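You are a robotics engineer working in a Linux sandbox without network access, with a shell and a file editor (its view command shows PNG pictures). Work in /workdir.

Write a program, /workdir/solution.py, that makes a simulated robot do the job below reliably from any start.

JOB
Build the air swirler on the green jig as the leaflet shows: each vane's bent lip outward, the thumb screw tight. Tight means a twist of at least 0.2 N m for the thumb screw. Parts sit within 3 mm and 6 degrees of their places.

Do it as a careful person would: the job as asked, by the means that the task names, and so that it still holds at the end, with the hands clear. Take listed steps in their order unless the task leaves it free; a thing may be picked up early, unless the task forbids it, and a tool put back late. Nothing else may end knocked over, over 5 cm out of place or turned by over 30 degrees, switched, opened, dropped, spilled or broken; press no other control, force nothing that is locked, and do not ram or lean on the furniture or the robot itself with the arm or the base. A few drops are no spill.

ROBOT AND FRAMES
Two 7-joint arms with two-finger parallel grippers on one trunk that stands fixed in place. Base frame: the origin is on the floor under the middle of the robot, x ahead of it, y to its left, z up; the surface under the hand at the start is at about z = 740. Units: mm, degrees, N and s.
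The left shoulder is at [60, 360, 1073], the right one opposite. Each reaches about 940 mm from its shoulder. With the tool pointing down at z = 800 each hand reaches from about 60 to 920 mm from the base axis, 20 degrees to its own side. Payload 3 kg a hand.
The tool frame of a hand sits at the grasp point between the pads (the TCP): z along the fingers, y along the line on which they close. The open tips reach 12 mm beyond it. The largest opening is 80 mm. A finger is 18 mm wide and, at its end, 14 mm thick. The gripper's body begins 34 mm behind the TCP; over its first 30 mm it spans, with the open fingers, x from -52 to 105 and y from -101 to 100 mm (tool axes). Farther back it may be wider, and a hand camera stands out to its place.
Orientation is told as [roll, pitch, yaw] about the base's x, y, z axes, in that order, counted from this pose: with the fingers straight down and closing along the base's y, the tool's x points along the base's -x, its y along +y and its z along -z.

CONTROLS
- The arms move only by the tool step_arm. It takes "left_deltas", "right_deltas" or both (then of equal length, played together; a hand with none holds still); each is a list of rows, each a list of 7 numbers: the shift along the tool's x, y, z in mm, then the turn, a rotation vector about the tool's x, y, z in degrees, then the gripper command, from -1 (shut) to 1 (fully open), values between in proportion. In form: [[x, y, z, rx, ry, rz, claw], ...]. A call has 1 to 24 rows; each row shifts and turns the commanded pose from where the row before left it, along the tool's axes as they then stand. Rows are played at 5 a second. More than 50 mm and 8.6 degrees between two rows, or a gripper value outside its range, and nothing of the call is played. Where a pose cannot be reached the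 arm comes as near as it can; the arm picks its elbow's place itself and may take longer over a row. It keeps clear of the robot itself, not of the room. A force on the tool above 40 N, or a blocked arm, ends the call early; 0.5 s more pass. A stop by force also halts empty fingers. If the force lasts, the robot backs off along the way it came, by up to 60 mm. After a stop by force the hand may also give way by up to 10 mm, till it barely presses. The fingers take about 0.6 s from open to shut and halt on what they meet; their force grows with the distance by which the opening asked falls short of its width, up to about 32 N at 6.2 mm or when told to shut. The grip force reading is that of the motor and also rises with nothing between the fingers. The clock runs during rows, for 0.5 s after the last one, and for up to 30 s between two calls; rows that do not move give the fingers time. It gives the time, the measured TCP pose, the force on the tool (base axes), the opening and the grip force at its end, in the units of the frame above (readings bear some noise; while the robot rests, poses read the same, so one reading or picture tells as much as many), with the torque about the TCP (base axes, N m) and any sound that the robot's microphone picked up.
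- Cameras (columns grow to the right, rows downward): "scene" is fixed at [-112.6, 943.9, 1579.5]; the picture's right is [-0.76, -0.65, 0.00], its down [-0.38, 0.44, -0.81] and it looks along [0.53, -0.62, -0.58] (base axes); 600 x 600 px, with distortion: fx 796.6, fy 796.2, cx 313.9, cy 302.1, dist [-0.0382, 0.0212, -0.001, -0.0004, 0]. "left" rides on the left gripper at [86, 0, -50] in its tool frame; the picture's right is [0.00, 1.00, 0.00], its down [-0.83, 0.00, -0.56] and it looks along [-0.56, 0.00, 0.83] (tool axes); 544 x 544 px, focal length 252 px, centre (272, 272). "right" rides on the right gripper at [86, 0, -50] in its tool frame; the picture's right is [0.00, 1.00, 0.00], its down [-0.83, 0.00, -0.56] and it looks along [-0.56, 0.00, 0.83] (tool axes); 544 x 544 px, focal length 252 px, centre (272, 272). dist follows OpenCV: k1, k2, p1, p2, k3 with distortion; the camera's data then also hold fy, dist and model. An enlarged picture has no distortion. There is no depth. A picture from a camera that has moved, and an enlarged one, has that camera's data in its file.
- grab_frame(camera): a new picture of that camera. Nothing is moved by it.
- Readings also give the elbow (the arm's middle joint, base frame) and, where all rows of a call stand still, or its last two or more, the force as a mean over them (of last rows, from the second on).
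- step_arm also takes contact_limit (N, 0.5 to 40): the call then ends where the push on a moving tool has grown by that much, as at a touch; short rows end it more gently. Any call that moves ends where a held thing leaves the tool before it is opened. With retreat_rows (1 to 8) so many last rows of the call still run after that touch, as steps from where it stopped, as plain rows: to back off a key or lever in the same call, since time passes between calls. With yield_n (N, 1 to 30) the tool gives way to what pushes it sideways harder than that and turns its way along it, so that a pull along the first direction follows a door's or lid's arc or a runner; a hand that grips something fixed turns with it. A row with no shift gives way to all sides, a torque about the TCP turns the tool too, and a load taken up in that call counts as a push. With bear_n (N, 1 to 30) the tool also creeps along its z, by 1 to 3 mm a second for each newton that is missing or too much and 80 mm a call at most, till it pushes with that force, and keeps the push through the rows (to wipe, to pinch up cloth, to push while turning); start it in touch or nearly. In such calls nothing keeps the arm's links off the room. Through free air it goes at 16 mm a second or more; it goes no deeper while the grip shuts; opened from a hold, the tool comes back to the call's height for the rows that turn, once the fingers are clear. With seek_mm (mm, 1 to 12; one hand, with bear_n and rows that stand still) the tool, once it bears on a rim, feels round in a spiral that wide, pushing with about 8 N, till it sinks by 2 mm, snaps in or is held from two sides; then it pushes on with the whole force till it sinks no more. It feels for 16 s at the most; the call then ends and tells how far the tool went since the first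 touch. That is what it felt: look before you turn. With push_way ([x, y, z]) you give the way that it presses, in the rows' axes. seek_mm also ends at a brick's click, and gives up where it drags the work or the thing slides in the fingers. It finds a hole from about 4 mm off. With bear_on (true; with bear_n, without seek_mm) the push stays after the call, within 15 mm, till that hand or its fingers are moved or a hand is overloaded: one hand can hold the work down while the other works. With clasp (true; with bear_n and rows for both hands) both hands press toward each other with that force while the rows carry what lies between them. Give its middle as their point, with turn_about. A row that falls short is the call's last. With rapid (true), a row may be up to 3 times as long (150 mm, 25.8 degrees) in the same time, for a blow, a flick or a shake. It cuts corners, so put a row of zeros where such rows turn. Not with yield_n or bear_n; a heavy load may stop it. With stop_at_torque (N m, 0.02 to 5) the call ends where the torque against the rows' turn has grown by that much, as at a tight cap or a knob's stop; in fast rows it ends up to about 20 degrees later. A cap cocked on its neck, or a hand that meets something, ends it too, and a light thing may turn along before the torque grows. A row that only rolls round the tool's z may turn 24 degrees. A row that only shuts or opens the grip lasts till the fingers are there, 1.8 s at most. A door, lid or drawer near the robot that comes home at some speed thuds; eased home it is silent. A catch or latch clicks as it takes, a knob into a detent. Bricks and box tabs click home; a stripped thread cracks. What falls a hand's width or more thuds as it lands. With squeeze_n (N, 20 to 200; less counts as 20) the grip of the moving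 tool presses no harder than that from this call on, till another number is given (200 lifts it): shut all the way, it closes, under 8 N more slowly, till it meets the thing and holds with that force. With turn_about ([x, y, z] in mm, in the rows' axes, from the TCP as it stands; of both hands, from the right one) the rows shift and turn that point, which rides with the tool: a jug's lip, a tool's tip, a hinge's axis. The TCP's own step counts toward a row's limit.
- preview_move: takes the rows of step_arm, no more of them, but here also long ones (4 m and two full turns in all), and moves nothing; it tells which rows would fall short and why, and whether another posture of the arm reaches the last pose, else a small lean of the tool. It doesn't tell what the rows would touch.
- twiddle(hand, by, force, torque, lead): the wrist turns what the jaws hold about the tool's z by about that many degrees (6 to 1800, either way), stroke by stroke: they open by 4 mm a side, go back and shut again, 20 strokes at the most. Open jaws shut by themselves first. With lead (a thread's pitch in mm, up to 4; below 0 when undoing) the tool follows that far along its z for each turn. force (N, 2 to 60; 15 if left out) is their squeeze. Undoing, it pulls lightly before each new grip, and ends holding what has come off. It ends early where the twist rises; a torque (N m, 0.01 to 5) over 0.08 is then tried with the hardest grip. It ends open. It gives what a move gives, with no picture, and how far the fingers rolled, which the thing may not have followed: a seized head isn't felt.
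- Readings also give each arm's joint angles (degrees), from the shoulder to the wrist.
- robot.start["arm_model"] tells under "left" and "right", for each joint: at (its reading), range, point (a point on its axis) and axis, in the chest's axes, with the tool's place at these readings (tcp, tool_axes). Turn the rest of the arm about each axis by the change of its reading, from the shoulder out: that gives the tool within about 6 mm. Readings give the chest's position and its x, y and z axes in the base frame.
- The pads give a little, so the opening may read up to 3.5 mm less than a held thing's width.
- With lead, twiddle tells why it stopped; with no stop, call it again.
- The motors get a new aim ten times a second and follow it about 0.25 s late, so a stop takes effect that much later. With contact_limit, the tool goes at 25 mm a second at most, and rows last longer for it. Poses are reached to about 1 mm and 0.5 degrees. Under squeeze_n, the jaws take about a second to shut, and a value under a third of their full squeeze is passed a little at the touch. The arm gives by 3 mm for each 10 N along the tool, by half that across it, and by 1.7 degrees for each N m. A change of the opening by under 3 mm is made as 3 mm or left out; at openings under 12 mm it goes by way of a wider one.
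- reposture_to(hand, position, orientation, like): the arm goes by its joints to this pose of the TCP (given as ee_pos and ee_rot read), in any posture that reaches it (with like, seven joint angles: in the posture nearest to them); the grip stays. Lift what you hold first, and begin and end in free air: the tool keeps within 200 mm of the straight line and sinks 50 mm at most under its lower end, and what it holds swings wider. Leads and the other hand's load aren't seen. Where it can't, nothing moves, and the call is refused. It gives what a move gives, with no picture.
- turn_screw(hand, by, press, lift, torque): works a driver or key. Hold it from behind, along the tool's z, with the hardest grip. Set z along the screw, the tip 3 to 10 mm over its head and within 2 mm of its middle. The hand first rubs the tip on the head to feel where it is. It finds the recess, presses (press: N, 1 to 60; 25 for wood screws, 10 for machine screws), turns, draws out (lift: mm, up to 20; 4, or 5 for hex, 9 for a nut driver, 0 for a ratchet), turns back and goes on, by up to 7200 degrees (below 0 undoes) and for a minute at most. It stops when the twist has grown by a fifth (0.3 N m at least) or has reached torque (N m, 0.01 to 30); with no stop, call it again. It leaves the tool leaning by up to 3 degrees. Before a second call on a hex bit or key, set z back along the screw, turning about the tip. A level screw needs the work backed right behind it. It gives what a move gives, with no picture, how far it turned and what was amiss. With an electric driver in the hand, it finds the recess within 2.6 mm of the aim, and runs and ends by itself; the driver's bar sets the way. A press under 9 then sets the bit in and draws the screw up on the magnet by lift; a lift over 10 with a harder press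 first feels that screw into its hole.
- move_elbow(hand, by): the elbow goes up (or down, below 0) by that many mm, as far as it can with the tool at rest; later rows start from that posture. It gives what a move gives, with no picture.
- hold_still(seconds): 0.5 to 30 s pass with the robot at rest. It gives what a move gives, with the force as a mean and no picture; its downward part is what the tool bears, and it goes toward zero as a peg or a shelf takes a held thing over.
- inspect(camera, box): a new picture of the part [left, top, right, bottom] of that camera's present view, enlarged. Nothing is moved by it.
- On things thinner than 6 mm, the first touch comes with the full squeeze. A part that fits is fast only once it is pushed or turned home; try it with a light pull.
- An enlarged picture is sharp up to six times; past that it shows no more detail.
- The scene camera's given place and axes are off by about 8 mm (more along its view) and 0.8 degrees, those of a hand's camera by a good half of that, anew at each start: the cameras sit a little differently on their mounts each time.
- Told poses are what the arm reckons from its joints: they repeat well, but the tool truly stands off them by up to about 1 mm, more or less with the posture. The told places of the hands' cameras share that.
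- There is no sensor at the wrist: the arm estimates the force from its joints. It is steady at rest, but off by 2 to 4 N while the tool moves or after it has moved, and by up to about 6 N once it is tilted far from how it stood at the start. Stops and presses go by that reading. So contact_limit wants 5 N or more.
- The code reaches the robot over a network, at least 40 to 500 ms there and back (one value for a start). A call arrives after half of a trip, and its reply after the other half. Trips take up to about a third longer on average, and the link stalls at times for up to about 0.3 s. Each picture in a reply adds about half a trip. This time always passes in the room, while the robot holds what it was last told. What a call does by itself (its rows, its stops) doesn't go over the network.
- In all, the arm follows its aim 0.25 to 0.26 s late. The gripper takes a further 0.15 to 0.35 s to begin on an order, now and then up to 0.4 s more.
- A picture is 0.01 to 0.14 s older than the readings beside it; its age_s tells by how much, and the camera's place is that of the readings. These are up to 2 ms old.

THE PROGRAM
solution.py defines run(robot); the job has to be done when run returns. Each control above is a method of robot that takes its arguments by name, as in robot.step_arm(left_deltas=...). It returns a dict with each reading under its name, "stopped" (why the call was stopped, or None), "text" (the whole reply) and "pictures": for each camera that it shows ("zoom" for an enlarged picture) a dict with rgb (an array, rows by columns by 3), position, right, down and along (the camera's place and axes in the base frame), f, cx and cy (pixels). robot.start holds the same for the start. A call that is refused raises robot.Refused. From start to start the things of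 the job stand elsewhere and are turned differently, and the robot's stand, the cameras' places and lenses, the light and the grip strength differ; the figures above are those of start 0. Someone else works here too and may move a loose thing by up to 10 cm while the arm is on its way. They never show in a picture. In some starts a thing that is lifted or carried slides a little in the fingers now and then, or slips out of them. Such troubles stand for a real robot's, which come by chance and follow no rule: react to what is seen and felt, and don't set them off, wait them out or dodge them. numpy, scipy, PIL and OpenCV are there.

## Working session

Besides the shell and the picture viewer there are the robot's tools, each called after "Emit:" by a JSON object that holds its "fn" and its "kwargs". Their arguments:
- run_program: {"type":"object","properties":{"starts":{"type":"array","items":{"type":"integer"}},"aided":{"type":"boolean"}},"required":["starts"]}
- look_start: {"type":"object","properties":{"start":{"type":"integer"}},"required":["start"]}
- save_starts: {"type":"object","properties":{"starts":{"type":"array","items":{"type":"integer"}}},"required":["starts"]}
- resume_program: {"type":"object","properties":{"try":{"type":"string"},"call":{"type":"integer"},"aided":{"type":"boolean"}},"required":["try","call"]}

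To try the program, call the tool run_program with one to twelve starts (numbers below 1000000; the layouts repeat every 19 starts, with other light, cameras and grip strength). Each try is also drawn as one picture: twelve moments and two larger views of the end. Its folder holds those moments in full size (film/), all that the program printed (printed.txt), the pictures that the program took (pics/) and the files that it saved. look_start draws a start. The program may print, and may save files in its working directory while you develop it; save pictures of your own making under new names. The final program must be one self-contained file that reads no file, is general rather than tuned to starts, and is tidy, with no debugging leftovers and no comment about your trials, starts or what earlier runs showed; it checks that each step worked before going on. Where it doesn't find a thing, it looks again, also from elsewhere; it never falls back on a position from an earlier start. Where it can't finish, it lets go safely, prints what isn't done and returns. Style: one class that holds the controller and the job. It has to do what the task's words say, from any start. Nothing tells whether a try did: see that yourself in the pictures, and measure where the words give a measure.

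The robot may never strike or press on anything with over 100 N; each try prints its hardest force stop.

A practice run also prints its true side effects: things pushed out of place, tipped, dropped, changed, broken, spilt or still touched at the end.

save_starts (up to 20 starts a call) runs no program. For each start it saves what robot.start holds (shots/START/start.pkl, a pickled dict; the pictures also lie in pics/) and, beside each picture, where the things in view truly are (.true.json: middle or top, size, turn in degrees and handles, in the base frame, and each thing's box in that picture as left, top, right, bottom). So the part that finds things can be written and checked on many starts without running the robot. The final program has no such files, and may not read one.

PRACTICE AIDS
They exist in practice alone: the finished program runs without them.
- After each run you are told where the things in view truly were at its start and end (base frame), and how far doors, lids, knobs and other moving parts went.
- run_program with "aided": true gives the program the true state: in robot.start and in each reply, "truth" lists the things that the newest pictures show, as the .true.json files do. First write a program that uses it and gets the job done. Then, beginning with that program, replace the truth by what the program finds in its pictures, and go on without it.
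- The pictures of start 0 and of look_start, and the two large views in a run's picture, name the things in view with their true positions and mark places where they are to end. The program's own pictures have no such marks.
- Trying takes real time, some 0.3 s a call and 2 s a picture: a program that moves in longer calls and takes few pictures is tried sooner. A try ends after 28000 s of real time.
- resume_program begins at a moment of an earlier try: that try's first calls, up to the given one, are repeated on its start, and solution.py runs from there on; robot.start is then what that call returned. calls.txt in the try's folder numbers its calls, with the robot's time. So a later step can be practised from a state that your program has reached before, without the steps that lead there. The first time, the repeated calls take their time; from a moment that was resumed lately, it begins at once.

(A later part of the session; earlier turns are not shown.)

View /tmp/m_a.png

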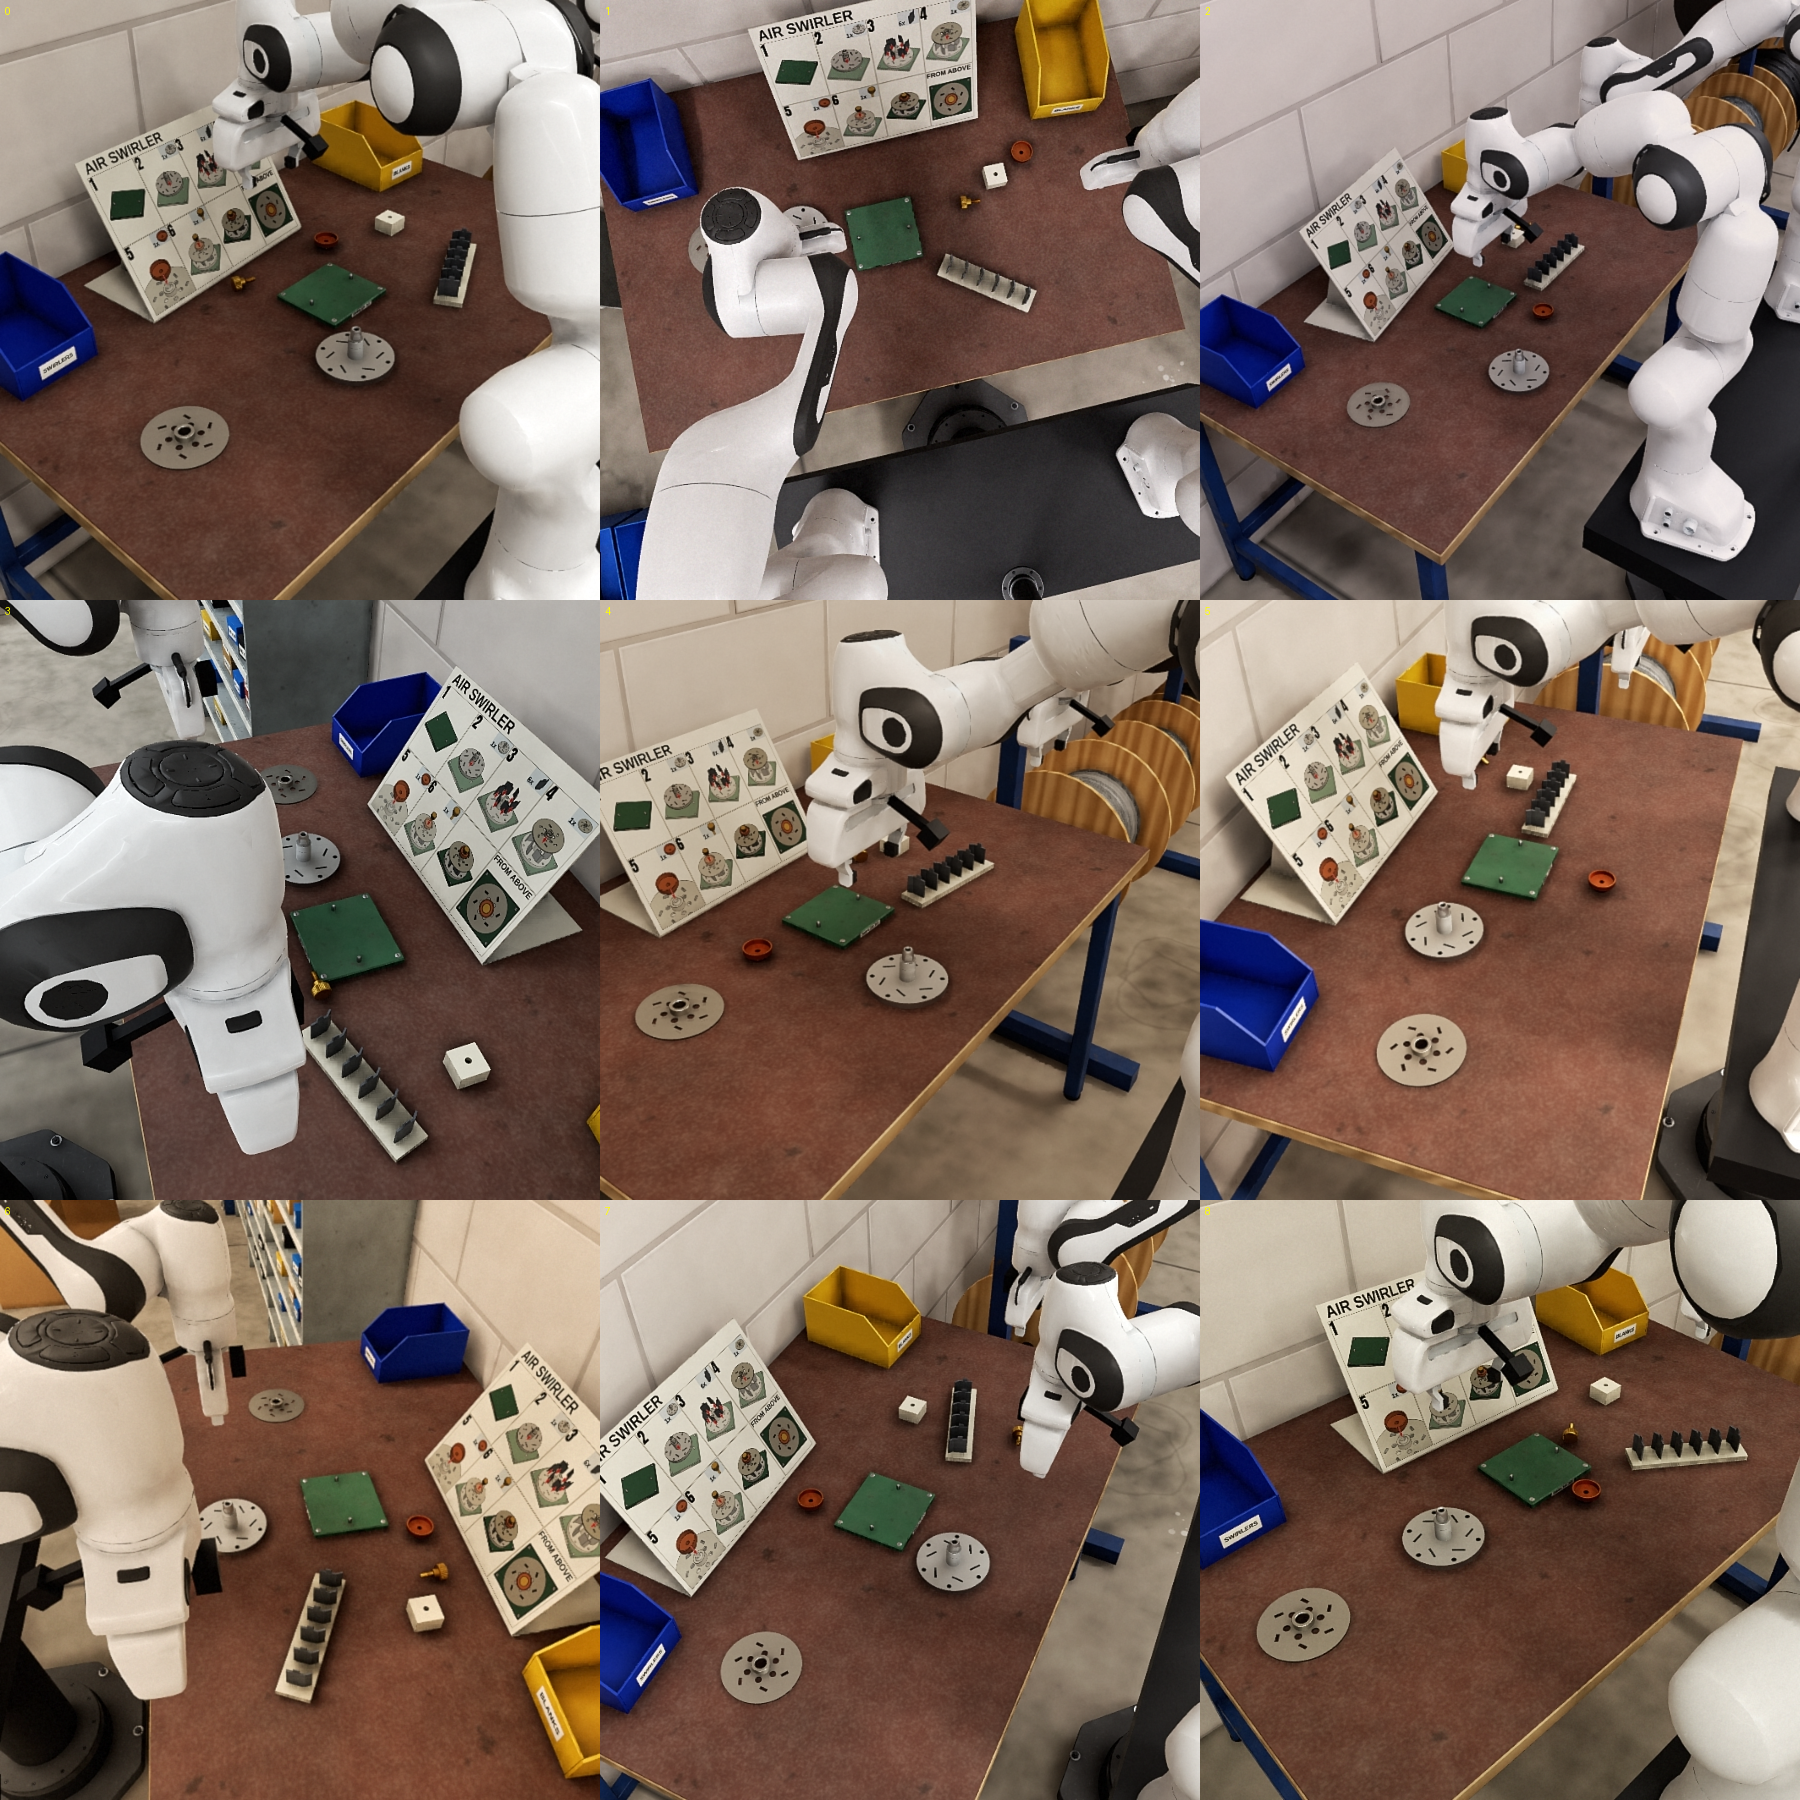

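View /tmp/m_b.png

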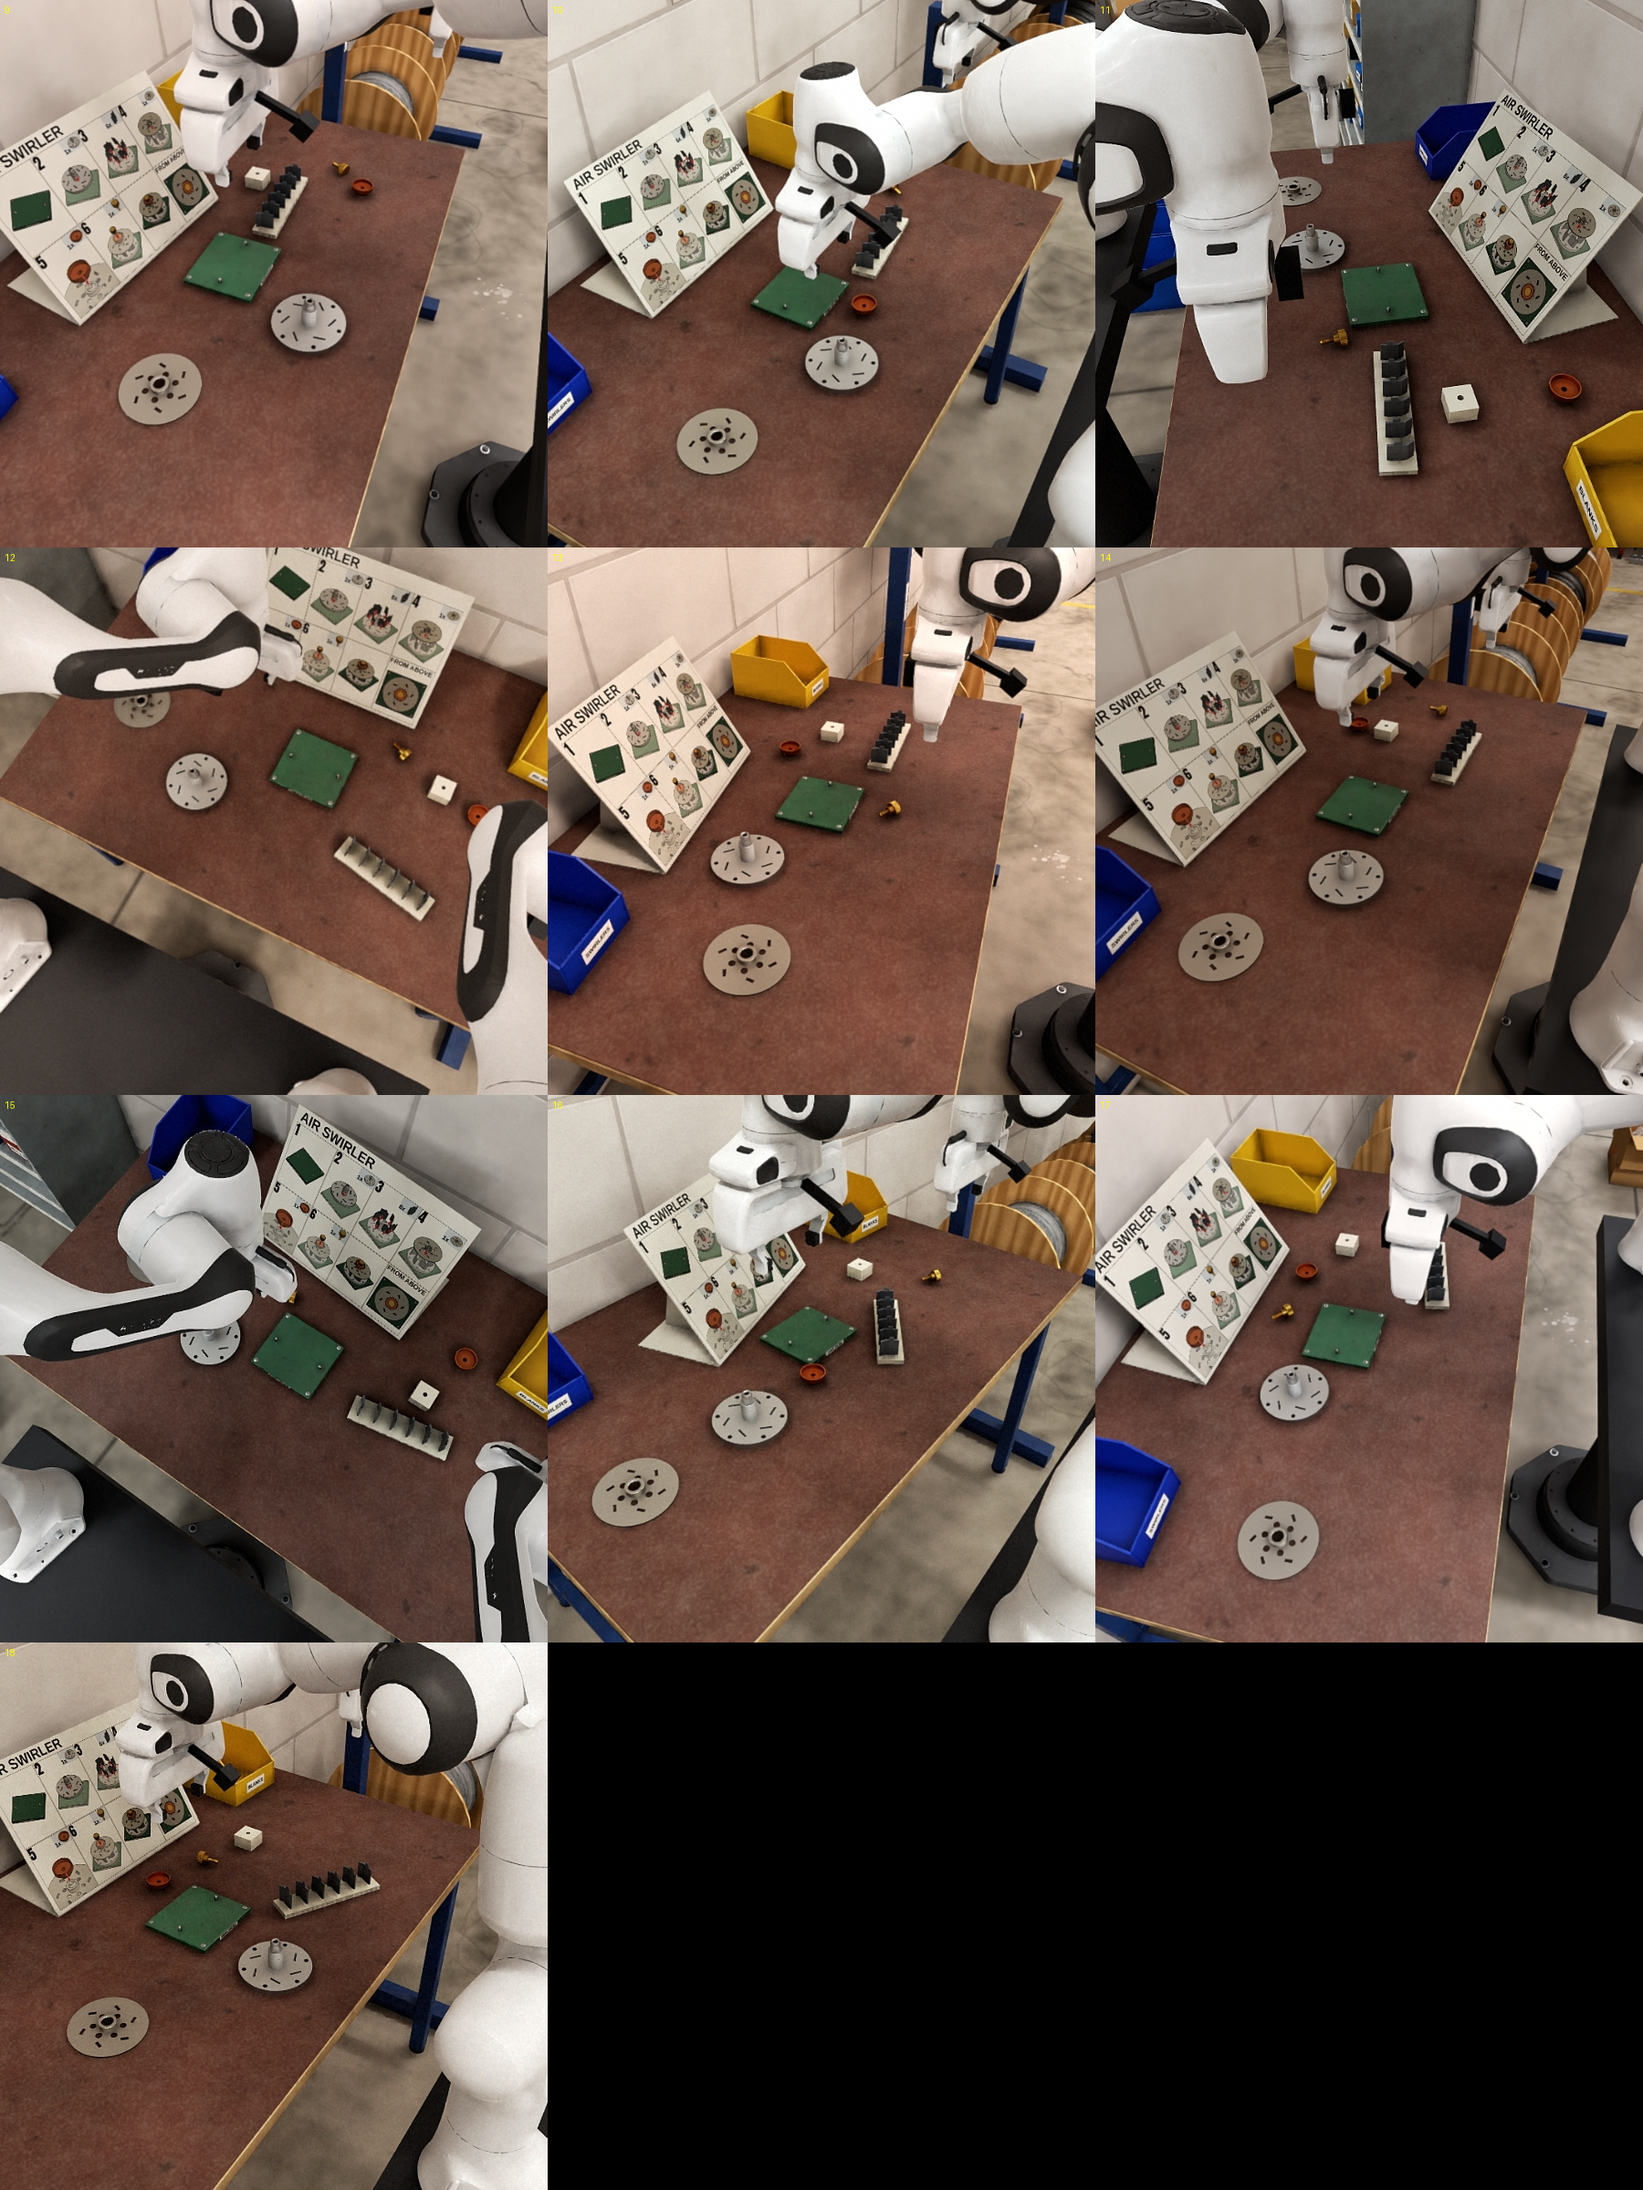

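```bash
cd /workdir; grep -v "swirl vane" /tmp/all.txt | sed 's/\.0//g'; grep "swirl vane" /tmp/all.txt | awk '{print $9}' | tr '\n' ' '
```

```text
START 0 [678.3, 140.6, 1032.6] [438, -338.2, 1069.3] [-0.1, -0, 1072.9] [-112.6  943.9 1579.5]
    back plate [502, 135, 773] [131, 131, 66] 143 0 [740, 806]
    flame cone [773, -108, 750] [49, 49, 21] -2 0 [740, 761]
    screw block [720, -250, 754] [44, 44, 29] -90 0 [740, 769]
    shroud plate [577, 441, 747] [131, 131, 14] 116 0 [740, 754]
    swirler leaflet [941, 87, 873] [420, 193, 265] -86 0 [740, 1005]
    thumb screw [793, 106, 754] [27, 27, 44] -111 90 [740, 767]
    vane comb [518, -194, 745] [216, 52, 11] -65 0 [740, 751]
START 1 [582.1, 279.6, 1020.2] [585.6, -302.4, 1049.4] [0.1, 0.1, 1072.8] [ 391.5  106.2 1858.1]
    back plate [687, 299, 773] [131, 131, 66] -76 0 [740, 806]
    flame cone [761, -223, 750] [49, 49, 21] 27 0 [740, 761]
    screw block [720, -150, 754] [44, 44, 29] -90 0 [740, 769]
    shroud plate [702, 492, 747] [131, 131, 14] -121 0 [740, 754]
    thumb screw [676, -84, 754] [27, 27, 44] -96 90 [740, 767]
    vane comb [491, -77, 745] [216, 52, 11] -126 0 [740, 751]
START 2 [532.9, 227.5, 1052.9] [582.3, -281.3, 1014.3] [0, -0, 1072.8] [-209.1 1280.3 1921.9]
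    back plate [477, 223, 773] [131, 131, 66] -94 0 [740, 806]
    flame cone [537, 25, 750] [49, 49, 21] 60 0 [740, 761]
    screw block [770, -200, 754] [44, 44, 29] -90 0 [740, 769]
    shroud plate [671, 460, 747] [131, 131, 14] 146 0 [740, 754]
    thumb screw [785, -270, 754] [27, 27, 44] -139 90 [740, 767]
    vane comb [618, -163, 745] [216, 52, 11] -90 0 [740, 751]
START 3 [573.9, 238.9, 1038.4] [514.9, -306.7, 1061.2] [-0, 0, 1073.2] [ 489.9 -570.5 1523.1]
    back plate [744, 212, 773] [131, 131, 66] -78 0 [740, 806]
    flame cone [610, 64, 750] [49, 49, 21] 116 0 [740, 761]
    screw block [820, -250, 754] [44, 44, 29] -90 0 [740, 769]
    shroud plate [781, 438, 747] [131, 131, 14] 48 0 [740, 754]
    thumb screw [676, -56, 754] [27, 27, 44] 92 90 [740, 767]
    vane comb [675, -223, 745] [216, 52, 11] -74 0 [740, 751]
START 4 [570.7, 280.8, 1027.7] [574.3, -250, 1014.2] [-0.1, 0.1, 1073] [  34.2  991.9 1523.1]
    back plate [594, 153, 773] [131, 131, 66] 92 0 [740, 806]
    flame cone [833, 243, 750] [49, 49, 21] -128 0 [740, 761]
    screw block [870, -200, 754] [44, 44, 29] -90 0 [740, 769]
    shroud plate [829, 415, 747] [131, 131, 14] -124 0 [740, 754]
    thumb screw [910, -128, 754] [27, 27, 44] -30 90 [740, 767]
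    vane comb [708, -156, 745] [216, 52, 11] -98 0 [740, 751]
START 5 [600, 158.9, 1051.1] [469.7, -280.6, 1015.2] [0, 0.1, 1073] [ 242.4 1095.1 1691.4]
    back plate [651, 219, 773] [131, 131, 66] 165 0 [740, 806]
    flame cone [430, 19, 750] [49, 49, 21] -26 0 [740, 761]
    screw block [670, -250, 754] [44, 44, 29] -90 0 [740, 769]
    shroud plate [592, 454, 747] [131, 131, 14] 116 0 [740, 754]
    swirler leaflet [922, 48, 873] [420, 193, 265] -92 0 [740, 1005]
    thumb screw [768, -294, 754] [27, 27, 44] 139 90 [740, 767]
    vane comb [588, -196, 745] [216, 52, 11] -90 0 [740, 751]
START 6 [537.1, 112, 983] [475.2, -325.4, 1052] [-0.2, -0, 1073.2] [ 540.8 -607.2 1487.6]
    back plate [534, 48, 773] [131, 131, 66] -143 0 [740, 806]
    flame cone [872, -24, 750] [49, 49, 21] -9 0 [740, 761]
    shroud plate [671, 411, 747] [131, 131, 14] -9 0 [740, 754]
    thumb screw [860, -127, 754] [27, 27, 44] -177 90 [740, 767]
    vane comb [640, -196, 745] [216, 52, 11] -117 0 [740, 751]
START 7 [406.3, 60.9, 1074.8] [571.1, -341.1, 996.5] [0.1, 0.2, 1073] [ 264.5  849.8 1839.1]
    back plate [537, 78, 773] [131, 131, 66] 106 0 [740, 806]
    flame cone [836, 64, 750] [49, 49, 21] 25 0 [740, 761]
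    screw block [770, -250, 754] [44, 44, 29] -90 0 [740, 769]
    shroud plate [734, 400, 747] [131, 131, 14] -131 0 [740, 754]
    thumb screw [538, -268, 754] [27, 27, 44] 106 90 [740, 767]
    vane comb [663, -265, 745] [216, 52, 11] -71 0 [740, 751]
START 8 [586.5, 264.3, 1031.5] [508.5, -210.3, 989.6] [-0, -0, 1072.9] [  -7.8  750.2 1527.4]
    back plate [625, 297, 773] [131, 131, 66] -23 0 [740, 806]
    flame cone [539, 57, 750] [49, 49, 21] 8 0 [740, 761]
    screw block [720, -200, 754] [44, 44, 29] -90 0 [740, 769]
    shroud plate [630, 548, 747] [131, 131, 14] -51 0 [740, 754]
    swirler leaflet [908, 58, 873] [420, 193, 265] -93 0 [740, 1005]
    thumb screw [675, -51, 754] [27, 27, 44] -50 90 [740, 767]
    vane comb [490, -162, 745] [216, 52, 11] -125 0 [740, 751]
START 9 [673.3, 106.8, 1060.4] [486.3, -396.6, 1065.2] [-0.1, 0.1, 1072.9] [ 391.4  648.  1457.6]
    back plate [565, 100, 773] [131, 131, 66] -61 0 [740, 806]
    flame cone [586, -310, 750] [49, 49, 21] 74 0 [740, 761]
    shroud plate [738, 308, 747] [131, 131, 14] 99 0 [740, 754]
    swirler leaflet [1001, 34, 873] [420, 193, 265] -98 0 [740, 1005]
    thumb screw [660, -370, 754] [27, 27, 44] -25 90 [740, 767]
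    vane comb [737, -193, 745] [216, 52, 11] -87 0 [740, 751]
START 10 [534.9, 190.8, 1037.4] [572.8, -395.8, 1088.3] [-0.2, -0, 1073.1] [ 118.6  918.9 1701.7]
    back plate [538, 142, 773] [131, 131, 66] 86 0 [740, 806]
    flame cone [571, -6, 750] [49, 49, 21] -75 0 [740, 761]
    screw block [770, -250, 754] [44, 44, 29] -90 0 [740, 769]
    shroud plate [633, 385, 747] [131, 131, 14] 23 0 [740, 754]
    thumb screw [696, -403, 754] [27, 27, 44] 147 90 [740, 767]
    vane comb [633, -203, 745] [216, 52, 11] -83 0 [740, 751]
START 11 [568.9, 123.4, 1006.9] [464.3, -339, 1048.8] [-0, 0.1, 1073.1] [ 521.4 -721.8 1425. ]
    back plate [531, 173, 773] [131, 131, 66] -122 0 [740, 806]
    flame cone [886, -250, 750] [49, 49, 21] 16 0 [740, 761]
    screw block [720, -250, 754] [44, 44, 29] -90 0 [740, 769]
    shroud plate [503, 416, 747] [131, 131, 14] -177 0 [740, 754]
    swirler leaflet [924, 82, 873] [420, 193, 265] -81 0 [740, 1005]
    thumb screw [548, -89, 754] [27, 27, 44] -172 90 [740, 767]
    vane comb [623, -233, 745] [216, 52, 11] -97 0 [740, 751]
START 12 [642.8, 114.9, 1037.1] [499.7, -427.7, 1071.8] [-0.1, 0, 1072.8] [ 203.2 -181.3 1800.8]
    back plate [508, 184, 773] [131, 131, 66] -173 0 [740, 806]
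    flame cone [698, -392, 750] [49, 49, 21] 149 0 [740, 761]
    screw block [720, -300, 754] [44, 44, 29] -90 0 [740, 769]
    shroud plate [626, 394, 747] [131, 131, 14] 100 0 [740, 754]
    swirler leaflet [932, 18, 873] [420, 193, 265] -89 0 [740, 1005]
    thumb screw [769, -186, 754] [27, 27, 44] 64 90 [740, 767]
    vane comb [490, -262, 745] [216, 52, 11] -103 0 [740, 751]
START 13 [522.6, 191.7, 1043.5] [577.1, -288.1, 986] [-0.1, -0.1, 1073.1] [ 431.6  898.  1416.4]
    back plate [815, 274, 773] [131, 131, 66] 94 0 [740, 806]
    flame cone [887, -95, 750] [49, 49, 21] 155 0 [740, 761]
    screw block [820, -200, 754] [44, 44, 29] -90 0 [740, 769]
    shroud plate [721, 467, 747] [131, 131, 14] -136 0 [740, 754]
    thumb screw [612, 60, 754] [27, 27, 44] 57 90 [740, 767]
    vane comb [675, -203, 745] [216, 52, 11] -89 0 [740, 751]
START 14 [556, 151.8, 1024.4] [449.3, -279.3, 1002.4] [-0, 0.1, 1073.1] [ 214.5  827.  1431.8]
    back plate [536, 267, 773] [131, 131, 66] -158 0 [740, 806]
    flame cone [744, -202, 750] [49, 49, 21] 158 0 [740, 761]
    screw block [670, -200, 754] [44, 44, 29] -90 0 [740, 769]
    shroud plate [649, 476, 747] [131, 131, 14] 152 0 [740, 754]
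    swirler leaflet [909, 151, 873] [420, 193, 265] -91 0 [740, 1005]
    thumb screw [593, -354, 754] [27, 27, 44] -3 90 [740, 767]
    vane comb [482, -181, 745] [216, 52, 11] -89 0 [740, 751]
START 15 [570.7, 223, 1055.6] [536.4, -332.6, 1007.6] [-0.1, 0.1, 1072.8] [ 301.1  -48.8 1803.7]
    back plate [528, 300, 773] [131, 131, 66] -178 0 [740, 806]
    flame cone [791, -184, 750] [49, 49, 21] 34 0 [740, 761]
    parts bin [890, -350, 800] [150, 220, 120] -94 0 [740, 860]
    screw block [670, -150, 754] [44, 44, 29] -90 0 [740, 769]
    shroud plate [612, 521, 747] [131, 131, 14] -3 0 [740, 754]
    swirler leaflet [872, 154, 873] [420, 193, 265] -96 0 [740, 1005]
    thumb screw [699, 217, 754] [27, 27, 44] 107 90 [740, 767]
    vane comb [587, -144, 745] [216, 52, 11] -80 0 [740, 751]
START 16 [523.6, 291.6, 1091.4] [508.9, -170.1, 1016.7] [0.1, 0.1, 1072.9] [  75.7  752.8 1436.2]
    back plate [619, 318, 773] [131, 131, 66] 39 0 [740, 806]
    flame cone [604, 168, 750] [49, 49, 21] 20 0 [740, 761]
    screw block [770, -200, 754] [44, 44, 29] -90 0 [740, 769]
    shroud plate [647, 537, 747] [131, 131, 14] 137 0 [740, 754]
    thumb screw [619, -276, 754] [27, 27, 44] 65 90 [740, 767]
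    vane comb [582, -48, 745] [216, 52, 11] -52 0 [740, 751]
START 17 [534.8, 211.3, 1080.8] [539.6, -263.7, 1009.4] [0.1, 0, 1073] [ 449.3  791.2 1590.1]
    back plate [753, 236, 773] [131, 131, 66] 46 0 [740, 806]
    flame cone [834, -86, 750] [49, 49, 21] 139 0 [740, 761]
    screw block [770, -200, 754] [44, 44, 29] -90 0 [740, 769]
    shroud plate [686, 514, 747] [131, 131, 14] -5 0 [740, 754]
    thumb screw [846, 50, 754] [27, 27, 44] 49 90 [740, 767]
    vane comb [549, -160, 745] [216, 52, 11] -78 0 [740, 751]
START 18 [641.8, 214.3, 1063.9] [558.2, -263.1, 1037.1] [-0.1, -0.1, 1073.1] [  -5.4  954.9 1617.1]
    back plate [502, 157, 773] [131, 131, 66] 45 0 [740, 806]
    flame cone [832, 79, 750] [49, 49, 21] -71 0 [740, 761]
    screw block [770, -150, 754] [44, 44, 29] -90 0 [740, 769]
    shroud plate [655, 420, 747] [131, 131, 14] -147 0 [740, 754]
    thumb screw [794, -39, 754] [27, 27, 44] -171 90 [740, 767]
    vane comb [530, -78, 745] [216, 52, 11] -120 0 [740, 751]
25.0 25.0 25.0 25.0 25.0 25.0 -36.0 -36.0 -36.0 -36.0 -36.0 -36.0 0.0 0.0 0.0 0.0 0.0 0.0 16.0 16.0 16.0 16.0 16.0 16.0 -8.0 -8.0 -8.0 -8.0 -8.0 -8.0 0.0 0.0 0.0 0.0 0.0 0.0 -27.0 -27.0 -27.0 -27.0 -27.0 -27.0 19.0 19.0 19.0 19.0 19.0 19.0 -35.0 -35.0 -35.0 -35.0 -35.0 -35.0 3.0 3.0 3.0 3.0 3.0 3.0 7.0 7.0 7.0 7.0 7.0 7.0 -7.0 -7.0 -7.0 -7.0 -7.0 -7.0 -13.0 -13.0 -13.0 -13.0 -13.0 -13.0 1.0 1.0 1.0 1.0 1.0 1.0 1.0 1.0 1.0 1.0 1.0 1.0 10.0 10.0 10.0 10.0 10.0 10.0 38.0 38.0 38.0 38.0 38.0 38.0 12.0 12.0 12.0 12.0 12.0 12.0 -30.0 -30.0 -30.0 -30.0 -30.0 -30.0 
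```

```bash
cd /workdir; mkdir -p dev; cat > dev/base.py <<'E'
import numpy as np, cv2, pickle, math
from scipy.spatial.transform import Rotation as Rot
R0 = np.diag([-1.0, 1.0, -1.0])
def rot(roll=0, pitch=0, yaw=0):
    return Rot.from_euler('xyz', [roll, pitch, yaw], degrees=True).as_matrix() @ R0
class B:
    def __init__(s, robot):
        s.r = robot; s.last = robot.start; s.grip = {'left': 1.0, 'right': 1.0}; s.n = 0
        s.cmd = {h: s.pose(h) for h in ('left', 'right')}
    def pose(s, h):
        return np.array(s.last[h + '_ee_pos'], float), rot(*s.last[h + '_ee_rot'])
    def rows(s, h, p, R, step=45, turn=8, grip=None, frm=None):
        p0, Ra = frm or s.pose(h)
        rv = Rot.from_matrix(Ra.T @ R).as_rotvec(degrees=True)
        n = max(1, int(math.ceil(max(np.linalg.norm(p - p0) / step, np.linalg.norm(rv) / turn))))
        out = []; Rc = Ra
        for i in range(n):
            out.append([*map(float, Rc.T @ ((p - p0) / n)), *map(float, rv / n), s.grip[h] if grip is None else grip])
            Rc = Rc @ Rot.from_rotvec(rv / n, degrees=True).as_matrix()
        return out
    def go(s, h, p, R=None, step=45, turn=8, **kw):
        p = np.array(p, float)
        if R is None: R = s.pose(h)[1]
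        rows = s.rows(h, p, R, step, turn)
        for i in range(0, len(rows), 24):
            s.last = s.r.step_arm(**{h + '_deltas': rows[i:i + 24]}, **kw)
            if s.last['stopped']:
                print('stopped', s.last['stopped']); break
        q, Q = s.pose(h)
        print(h, 'go', np.round(p, 1), 'err', np.round(q - p, 2), np.round(Rot.from_matrix(Q @ R.T).as_rotvec(degrees=True), 2), 'F', s.last[h + '_ft_force'], 't', s.last['time_s'], list(s.last['pictures']))
        return s.last
    def claw(s, h, g, n=1, **kw):
        s.grip[h] = g
        s.last = s.r.step_arm(**{h + '_deltas': [[0, 0, 0, 0, 0, 0, g]] * n}, **kw)
        print(h, 'claw', g, s.last[h + '_opening'], s.last[h + '_gripper_force'], 'F', s.last[h + '_ft_force'], 't', s.last['time_s'])
    def save(s, name, pic, rep=None):
        rep = rep or s.last
        pickle.dump({'pic': pic, 'read': {k: v for k, v in s.last.items() if k not in ('pictures',)}}, open(name + '.pkl', 'wb'))
        cv2.imwrite(name + '.png', pic['rgb'][..., ::-1])
    def frame(s, cam, name=None):
        rep = s.r.grab_frame(camera=cam); pic = rep['pictures'][cam]
        if name: s.save(name, pic)
        return pic
    def zoom(s, cam, box, name=None):
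        rep = s.r.inspect(camera=cam, box=[int(b) for b in box]); pic = rep['pictures']['zoom']
        if name: s.save(name, pic)
        return pic
    def campx(s, h, X):
        p, R = s.pose(h)
        x = R.T @ (np.array(X, float) - p) - [86, 0, -50]
        d = x @ [-0.5646, 0, 0.8254]
        return np.array([272 + 252.4 * x[1] / d, 272 + 252.4 * (x @ [-0.8254, 0, -0.5646]) / d]), d
    def zoom_at(s, h, X, half, name=None):
        c, d = s.campx(h, X); w = min(270, max(45, half * 252 / d))
        c = np.clip(c, w, 544 - w)
        return s.zoom(h, [c[0] - w, c[1] - w, c[0] + w, c[1] + w], name)
E
cat > dev/e1.py <<'E'
def run(robot):
    b = B(robot)
    print(robot.start.get('truth'))
    print([m for m in dir(robot) if not m.startswith('_')])
    b.go('left', [660, 100, 1000], rot(0, -20, 0))
    print(b.last['text'])
    b.frame('left', 'leaf')
    for i, (z, x) in enumerate(((915, 960), (800, 880))):
        for j, y in enumerate((237, 137, 37, -63)):
            p = b.zoom_at('left', [x, y, z], 75, f'leaf{i}{j}')
    print({k: (v if k != 'rgb' else v.shape) for k, v in p.items()})
    b.go('left', [620, 70, 860], rot(0, 0, 0))
    b.zoom_at('left', [655, 70, 750], 100, 'jig')
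    b.go('left', [470, 135, 860], rot(0, 0, 0))
    b.zoom_at('left', [502, 135, 760], 85, 'back')
    b.go('left', [550, 441, 840], rot(0, 0, 0))
    b.zoom_at('left', [577, 441, 745], 80, 'shroud')
    b.go('right', [450, -120, 850], rot(0, 0, 0))
    b.zoom_at('right', [497, -141, 770], 70, 'vanes')
    b.go('right', [490, -100, 850], rot(0, 0, -65))
    b.zoom_at('right', [482, -109, 770], 45, 'vanes2')
    b.go('right', [740, -108, 830], rot(0, 0, 0))
    b.zoom_at('right', [773, -108, 750], 40, 'cone')
    b.go('right', [690, -250, 830], rot(0, 0, 0))
    b.zoom_at('right', [720, -250, 760], 40, 'block')
    b.go('left', [730, 106, 850], rot(0, 0, 0))
    b.zoom_at('left', [793, 106, 750], 35, 'screw')
E
cat dev/base.py dev/e1.py > solution.py
```

```text
(no output)
```

Emit:
{"fn": "run_program", "kwargs": {"starts": [0], "aided": true}}

```text
start 0: the program ran to its end; ended at 23 s after 26 calls; force stops 0; side effects: none; picture: runs/002_start0/film.png
truly, at the start (base frame, mm): back plate middle [502.0, 135.0, 773.0], turned 143.0 degrees; swirl vane middle [482.0, -109.0, 769.0], turned 25.0 degrees; swirl vane middle [497.0, -141.0, 769.0], turned 25.0 degrees; swirl vane middle [513.0, -174.0, 769.0], turned 25.0 degrees; swirl vane middle [528.0, -206.0, 769.0], turned 25.0 degrees; swirl vane middle [543.0, -239.0, 769.0], turned 25.0 degrees; swirl vane middle [559.0, -271.0, 769.0], turned 25.0 degrees; shroud plate middle [577.0, 441.0, 747.0], turned 116.0 degrees; flame cone middle [773.0, -108.0, 750.0], turned -2.0 degrees; thumb screw middle [793.0, 106.0, 754.0], turned -111.0 degrees; swirler leaflet middle [941.0, 87.0, 873.0], turned -86.0 degrees; vane comb middle [518.0, -194.0, 745.0], turned -65.0 degrees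; screw block middle [720.0, -250.0, 754.0], turned -90.0 degrees
truly, at the end (base frame, mm): back plate middle [502.0, 135.0, 773.0], turned 143.0 degrees; swirl vane middle [482.0, -109.0, 769.0], turned 25.0 degrees; swirl vane middle [497.0, -141.0, 769.0], turned 25.0 degrees; swirl vane middle [513.0, -174.0, 769.0], turned 25.0 degrees; swirl vane middle [528.0, -206.0, 769.0], turned 25.0 degrees; swirl vane middle [543.0, -239.0, 769.0], turned 25.0 degrees; swirl vane middle [559.0, -271.0, 769.0], turned 25.0 degrees; shroud plate middle [577.0, 441.0, 747.0], turned 116.0 degrees; flame cone middle [773.0, -108.0, 750.0], turned -2.0 degrees; thumb screw middle [793.0, 106.0, 754.0], turned -111.0 degrees; screw block middle [720.0, -250.0, 754.0], turned -90.0 degrees; vane comb middle [518.0, -194.0, 745.0], turned -65.0 degrees; swirler leaflet middle [941.0, 87.0, 873.0], turned -86.0 degrees; parts bin middle [940.0, -450.0, 800.0], turned -94.0 degrees; parts bin middle [940.0, 490.0, 800.0], turned -87.0 degrees
.0, 49.0, 21.0], 'yaw': -2.0, 'tilt': 0, 'foot_top_z': [740.0, 761.0]}, {'name': 'thumb screw', 'centre': [793.0, 106.0, 754.0], 'size': [27.0, 27.0, 44.0], 'yaw': -111.0, 'tilt': 90, 'foot_top_z': [740.0, 767.0]}, {'name': 'swirler leaflet', 'centre': [941.0, 87.0, 873.0], 'size': [420.0, 193.0, 265.0], 'yaw': -86.0, 'tilt': 0, 'foot_top_z': [740.0, 1005.0]}, {'name': 'vane comb', 'centre': [518.0, -194.0, 745.0], 'size': [216.0, 52.0, 11.0], 'yaw': -65.0, 'tilt': 0, 'foot_top_z': [740.0, 751.0]}, {'name': 'screw block', 'centre': [720.0, -250.0, 754.0], 'size': [44.0, 44.0, 29.0], 'yaw': -90.0, 'tilt': 0, 'foot_top_z': [740.0, 769.0]}]
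['Refused', 'start']
left go [ 660.  100. 1000.] err [ 0.3  0.4 -0.3] [ 0.09 -0.3  -0.07] F [1.2, -0.4, -0.6] t 1.2 []
time_s: 1.2
left_ee_pos: [660.3, 100.4, 999.7]
left_ee_rot: [0.1, -20.3, -0.1]
left_ft_force: [1.2, -0.4, -0.6]
left_moment: [0.03, 0.07, 0.16]
left_opening: 80.0
left_gripper_force: 0.1
left_joint angles: [23.4, 15.0, 0.9, 115.6, -16.3, 31.9, 36.7]
left_elbow: [208.2, 295.0, 1356.8]
right_ee_pos: [438.0, -338.0, 1069.3]
right_ee_rot: [0.0, 0.0, -0.1]
right_ft_force: [0.3, -0.2, 0.0]
right_moment: [0.08, 0.0, -0.03]
right_opening: 80.0
right_gripper_force: 0.1
right_joint angles: [1.5, -29.9, 1.7, 148.5, 1.0, 61.3, 2.6]
right_elbow: [-26.0, -360.1, 1388.0]
left joints allow a turn about the tool's z of: [270.0, -90.0]
chest position: [-0.1, 0.2, 1072.9]
chest axes: [[1.0, 0.0, 0.0], [0.0, 1.0, -0.0001], [0.0, 0.0001, 1.0]]
{'position': array([ 561.8,  100.3, 1016.6]), 'right': array([0.0013, 1.    , 0.0014]), 'down': array([ 0.5809, -0.002 ,  0.8139]), 'along': array([ 8.139e-01, -3.000e-04, -5.809e-01]), 'f': 1400.9, 'cx': 871.5, 'cy': 249.8, 'age_s': 0.029, 'rgb': (544, 544, 3)}
left go [620.  70. 860.] err [-0.7 -0.5 -0.2] [-0.1  0.2  0.4] F [-0.7, 0.0, -1.3] t 5.5 []
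left go [470. 135. 860.] err [-0.4  0.6  1. ] [-0.1 -0.1 -0.2] F [0.5, -0.3, -1.7] t 7.2 []
left go [550. 441. 840.] err [ 1.3  0.7 -0.2] [-0.1  0.3 -0.3] F [0.5, -0.5, -0.6] t 9.8 []
right go [ 450. -120.  850.] err [0.2 0.6 0.4] [-0.2  0.1 -0.1] F [0.5, -0.5, 0.2] t 12.2 []
right go [ 490. -100.  850.] err [-0.1  0.1  0.6] [0. 0. 0.] F [0.2, 0.1, 0.2] t 15.0 []
right go [ 740. -108.  830.] err [ 0.7 -0.1  0.1] [ 0.4 -0.1 -0.1] F [0.2, -0.5, 0.0] t 17.9 []
right go [ 690. -250.  830.] err [0.1 0.1 0.8] [ 0.1 -0.1  0.4] F [0.2, 0.9, 0.1] t 19.7 []
left go [730. 106. 850.] err [ 0.4 -0.1  0.6] [ 0.1  0.2 -0.2] F [-0.3, 1.1, -0.7] t 22.7 []
```

```bash
cd /workdir; ls runs/002_start0 runs/002_start0/*/; cat runs/002_start0/calls.txt; cat > dev/tile.py <<'E'
import sys
from PIL import Image, ImageDraw
out=sys.argv[1]; cols=int(sys.argv[2]); size=int(sys.argv[3]); fs=sys.argv[4:]
im=Image.new('RGB',(cols*size,size*((len(fs)+cols-1)//cols)))
for i,f in enumerate(fs):
    r=f.endswith(':r'); f=f[:-2] if r else f
    p=Image.open(f).convert('RGB')
    if r: p=p.rotate(180)
    k=size/max(p.size); p=p.resize((int(p.size[0]*k),int(p.size[1]*k)),Image.LANCZOS)
    ImageDraw.Draw(p).text((3,3),f.split('/')[-1],fill='yellow')
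    im.paste(p,(size*(i%cols),size*(i//cols)))
im.save(out)
E
cd runs/002_start0; python3 ../../dev/tile.py /tmp/a.png 4 500 leaf0{0,1,2,3}.png:r leaf1{0,1,2,3}.png:r; python3 ../../dev/tile.py /tmp/b.png 3 544 jig.png back.png shroud.png vanes.png vanes2.png cone.png block.png screw.png leaf.png
```

```text
runs/002_start0:
back.pkl
back.png
block.pkl
block.png
calls.txt
cone.pkl
cone.png
film
film.png
jig.pkl
jig.png
leaf.pkl
leaf.png
leaf00.pkl
leaf00.png
leaf01.pkl
leaf01.png
leaf02.pkl
leaf02.png
leaf03.pkl
leaf03.png
leaf10.pkl
leaf10.png
leaf11.pkl
leaf11.png
leaf12.pkl
leaf12.png
leaf13.pkl
leaf13.png
pics
printed.txt
screw.pkl
screw.png
shroud.pkl
shroud.png
solution.py
vanes.pkl
vanes.png
vanes2.pkl
vanes2.png

runs/002_start0/film/:
00_0s.png
01_0s.png
02_5s.png
03_5s.png
04_5s.png
05_12s.png
06_12s.png
07_18s.png
08_18s.png
09_18s.png
10_23s.png
11_23s.png

runs/002_start0/pics/:
000_left.json
000_left.png
000_right.json
000_right.png
000_scene.json
000_scene.png
002_left.json
002_left.png
003_zoom.json
003_zoom.png
004_zoom.json
004_zoom.png
005_zoom.json
005_zoom.png
006_zoom.json
006_zoom.png
007_zoom.json
007_zoom.png
008_zoom.json
008_zoom.png
009_zoom.json
009_zoom.png
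010_zoom.json
010_zoom.png
013_zoom.json
013_zoom.png
015_zoom.json
015_zoom.png
017_zoom.json
017_zoom.png
020_zoom.json
020_zoom.png
022_zoom.json
022_zoom.png
025_zoom.json
025_zoom.png
027_zoom.json
027_zoom.png
029_zoom.json
029_zoom.png
1 1.2 s step_arm
2 1.5 s grab_frame
3 1.8 s inspect
4 2.1 s inspect
5 2.3 s inspect
6 2.6 s inspect
7 2.9 s inspect
8 3.2 s inspect
9 3.5 s inspect
10 3.8 s inspect
11 5.5 s step_arm
12 5.7 s inspect
13 7.2 s step_arm
14 7.4 s inspect
15 9.8 s step_arm
16 10.0 s inspect
17 12.2 s step_arm
18 12.4 s inspect
19 15.0 s step_arm
20 15.1 s inspect
21 17.9 s step_arm
22 18.1 s inspect
23 19.7 s step_arm
24 19.9 s inspect
25 22.7 s step_arm
26 22.9 s inspect
```

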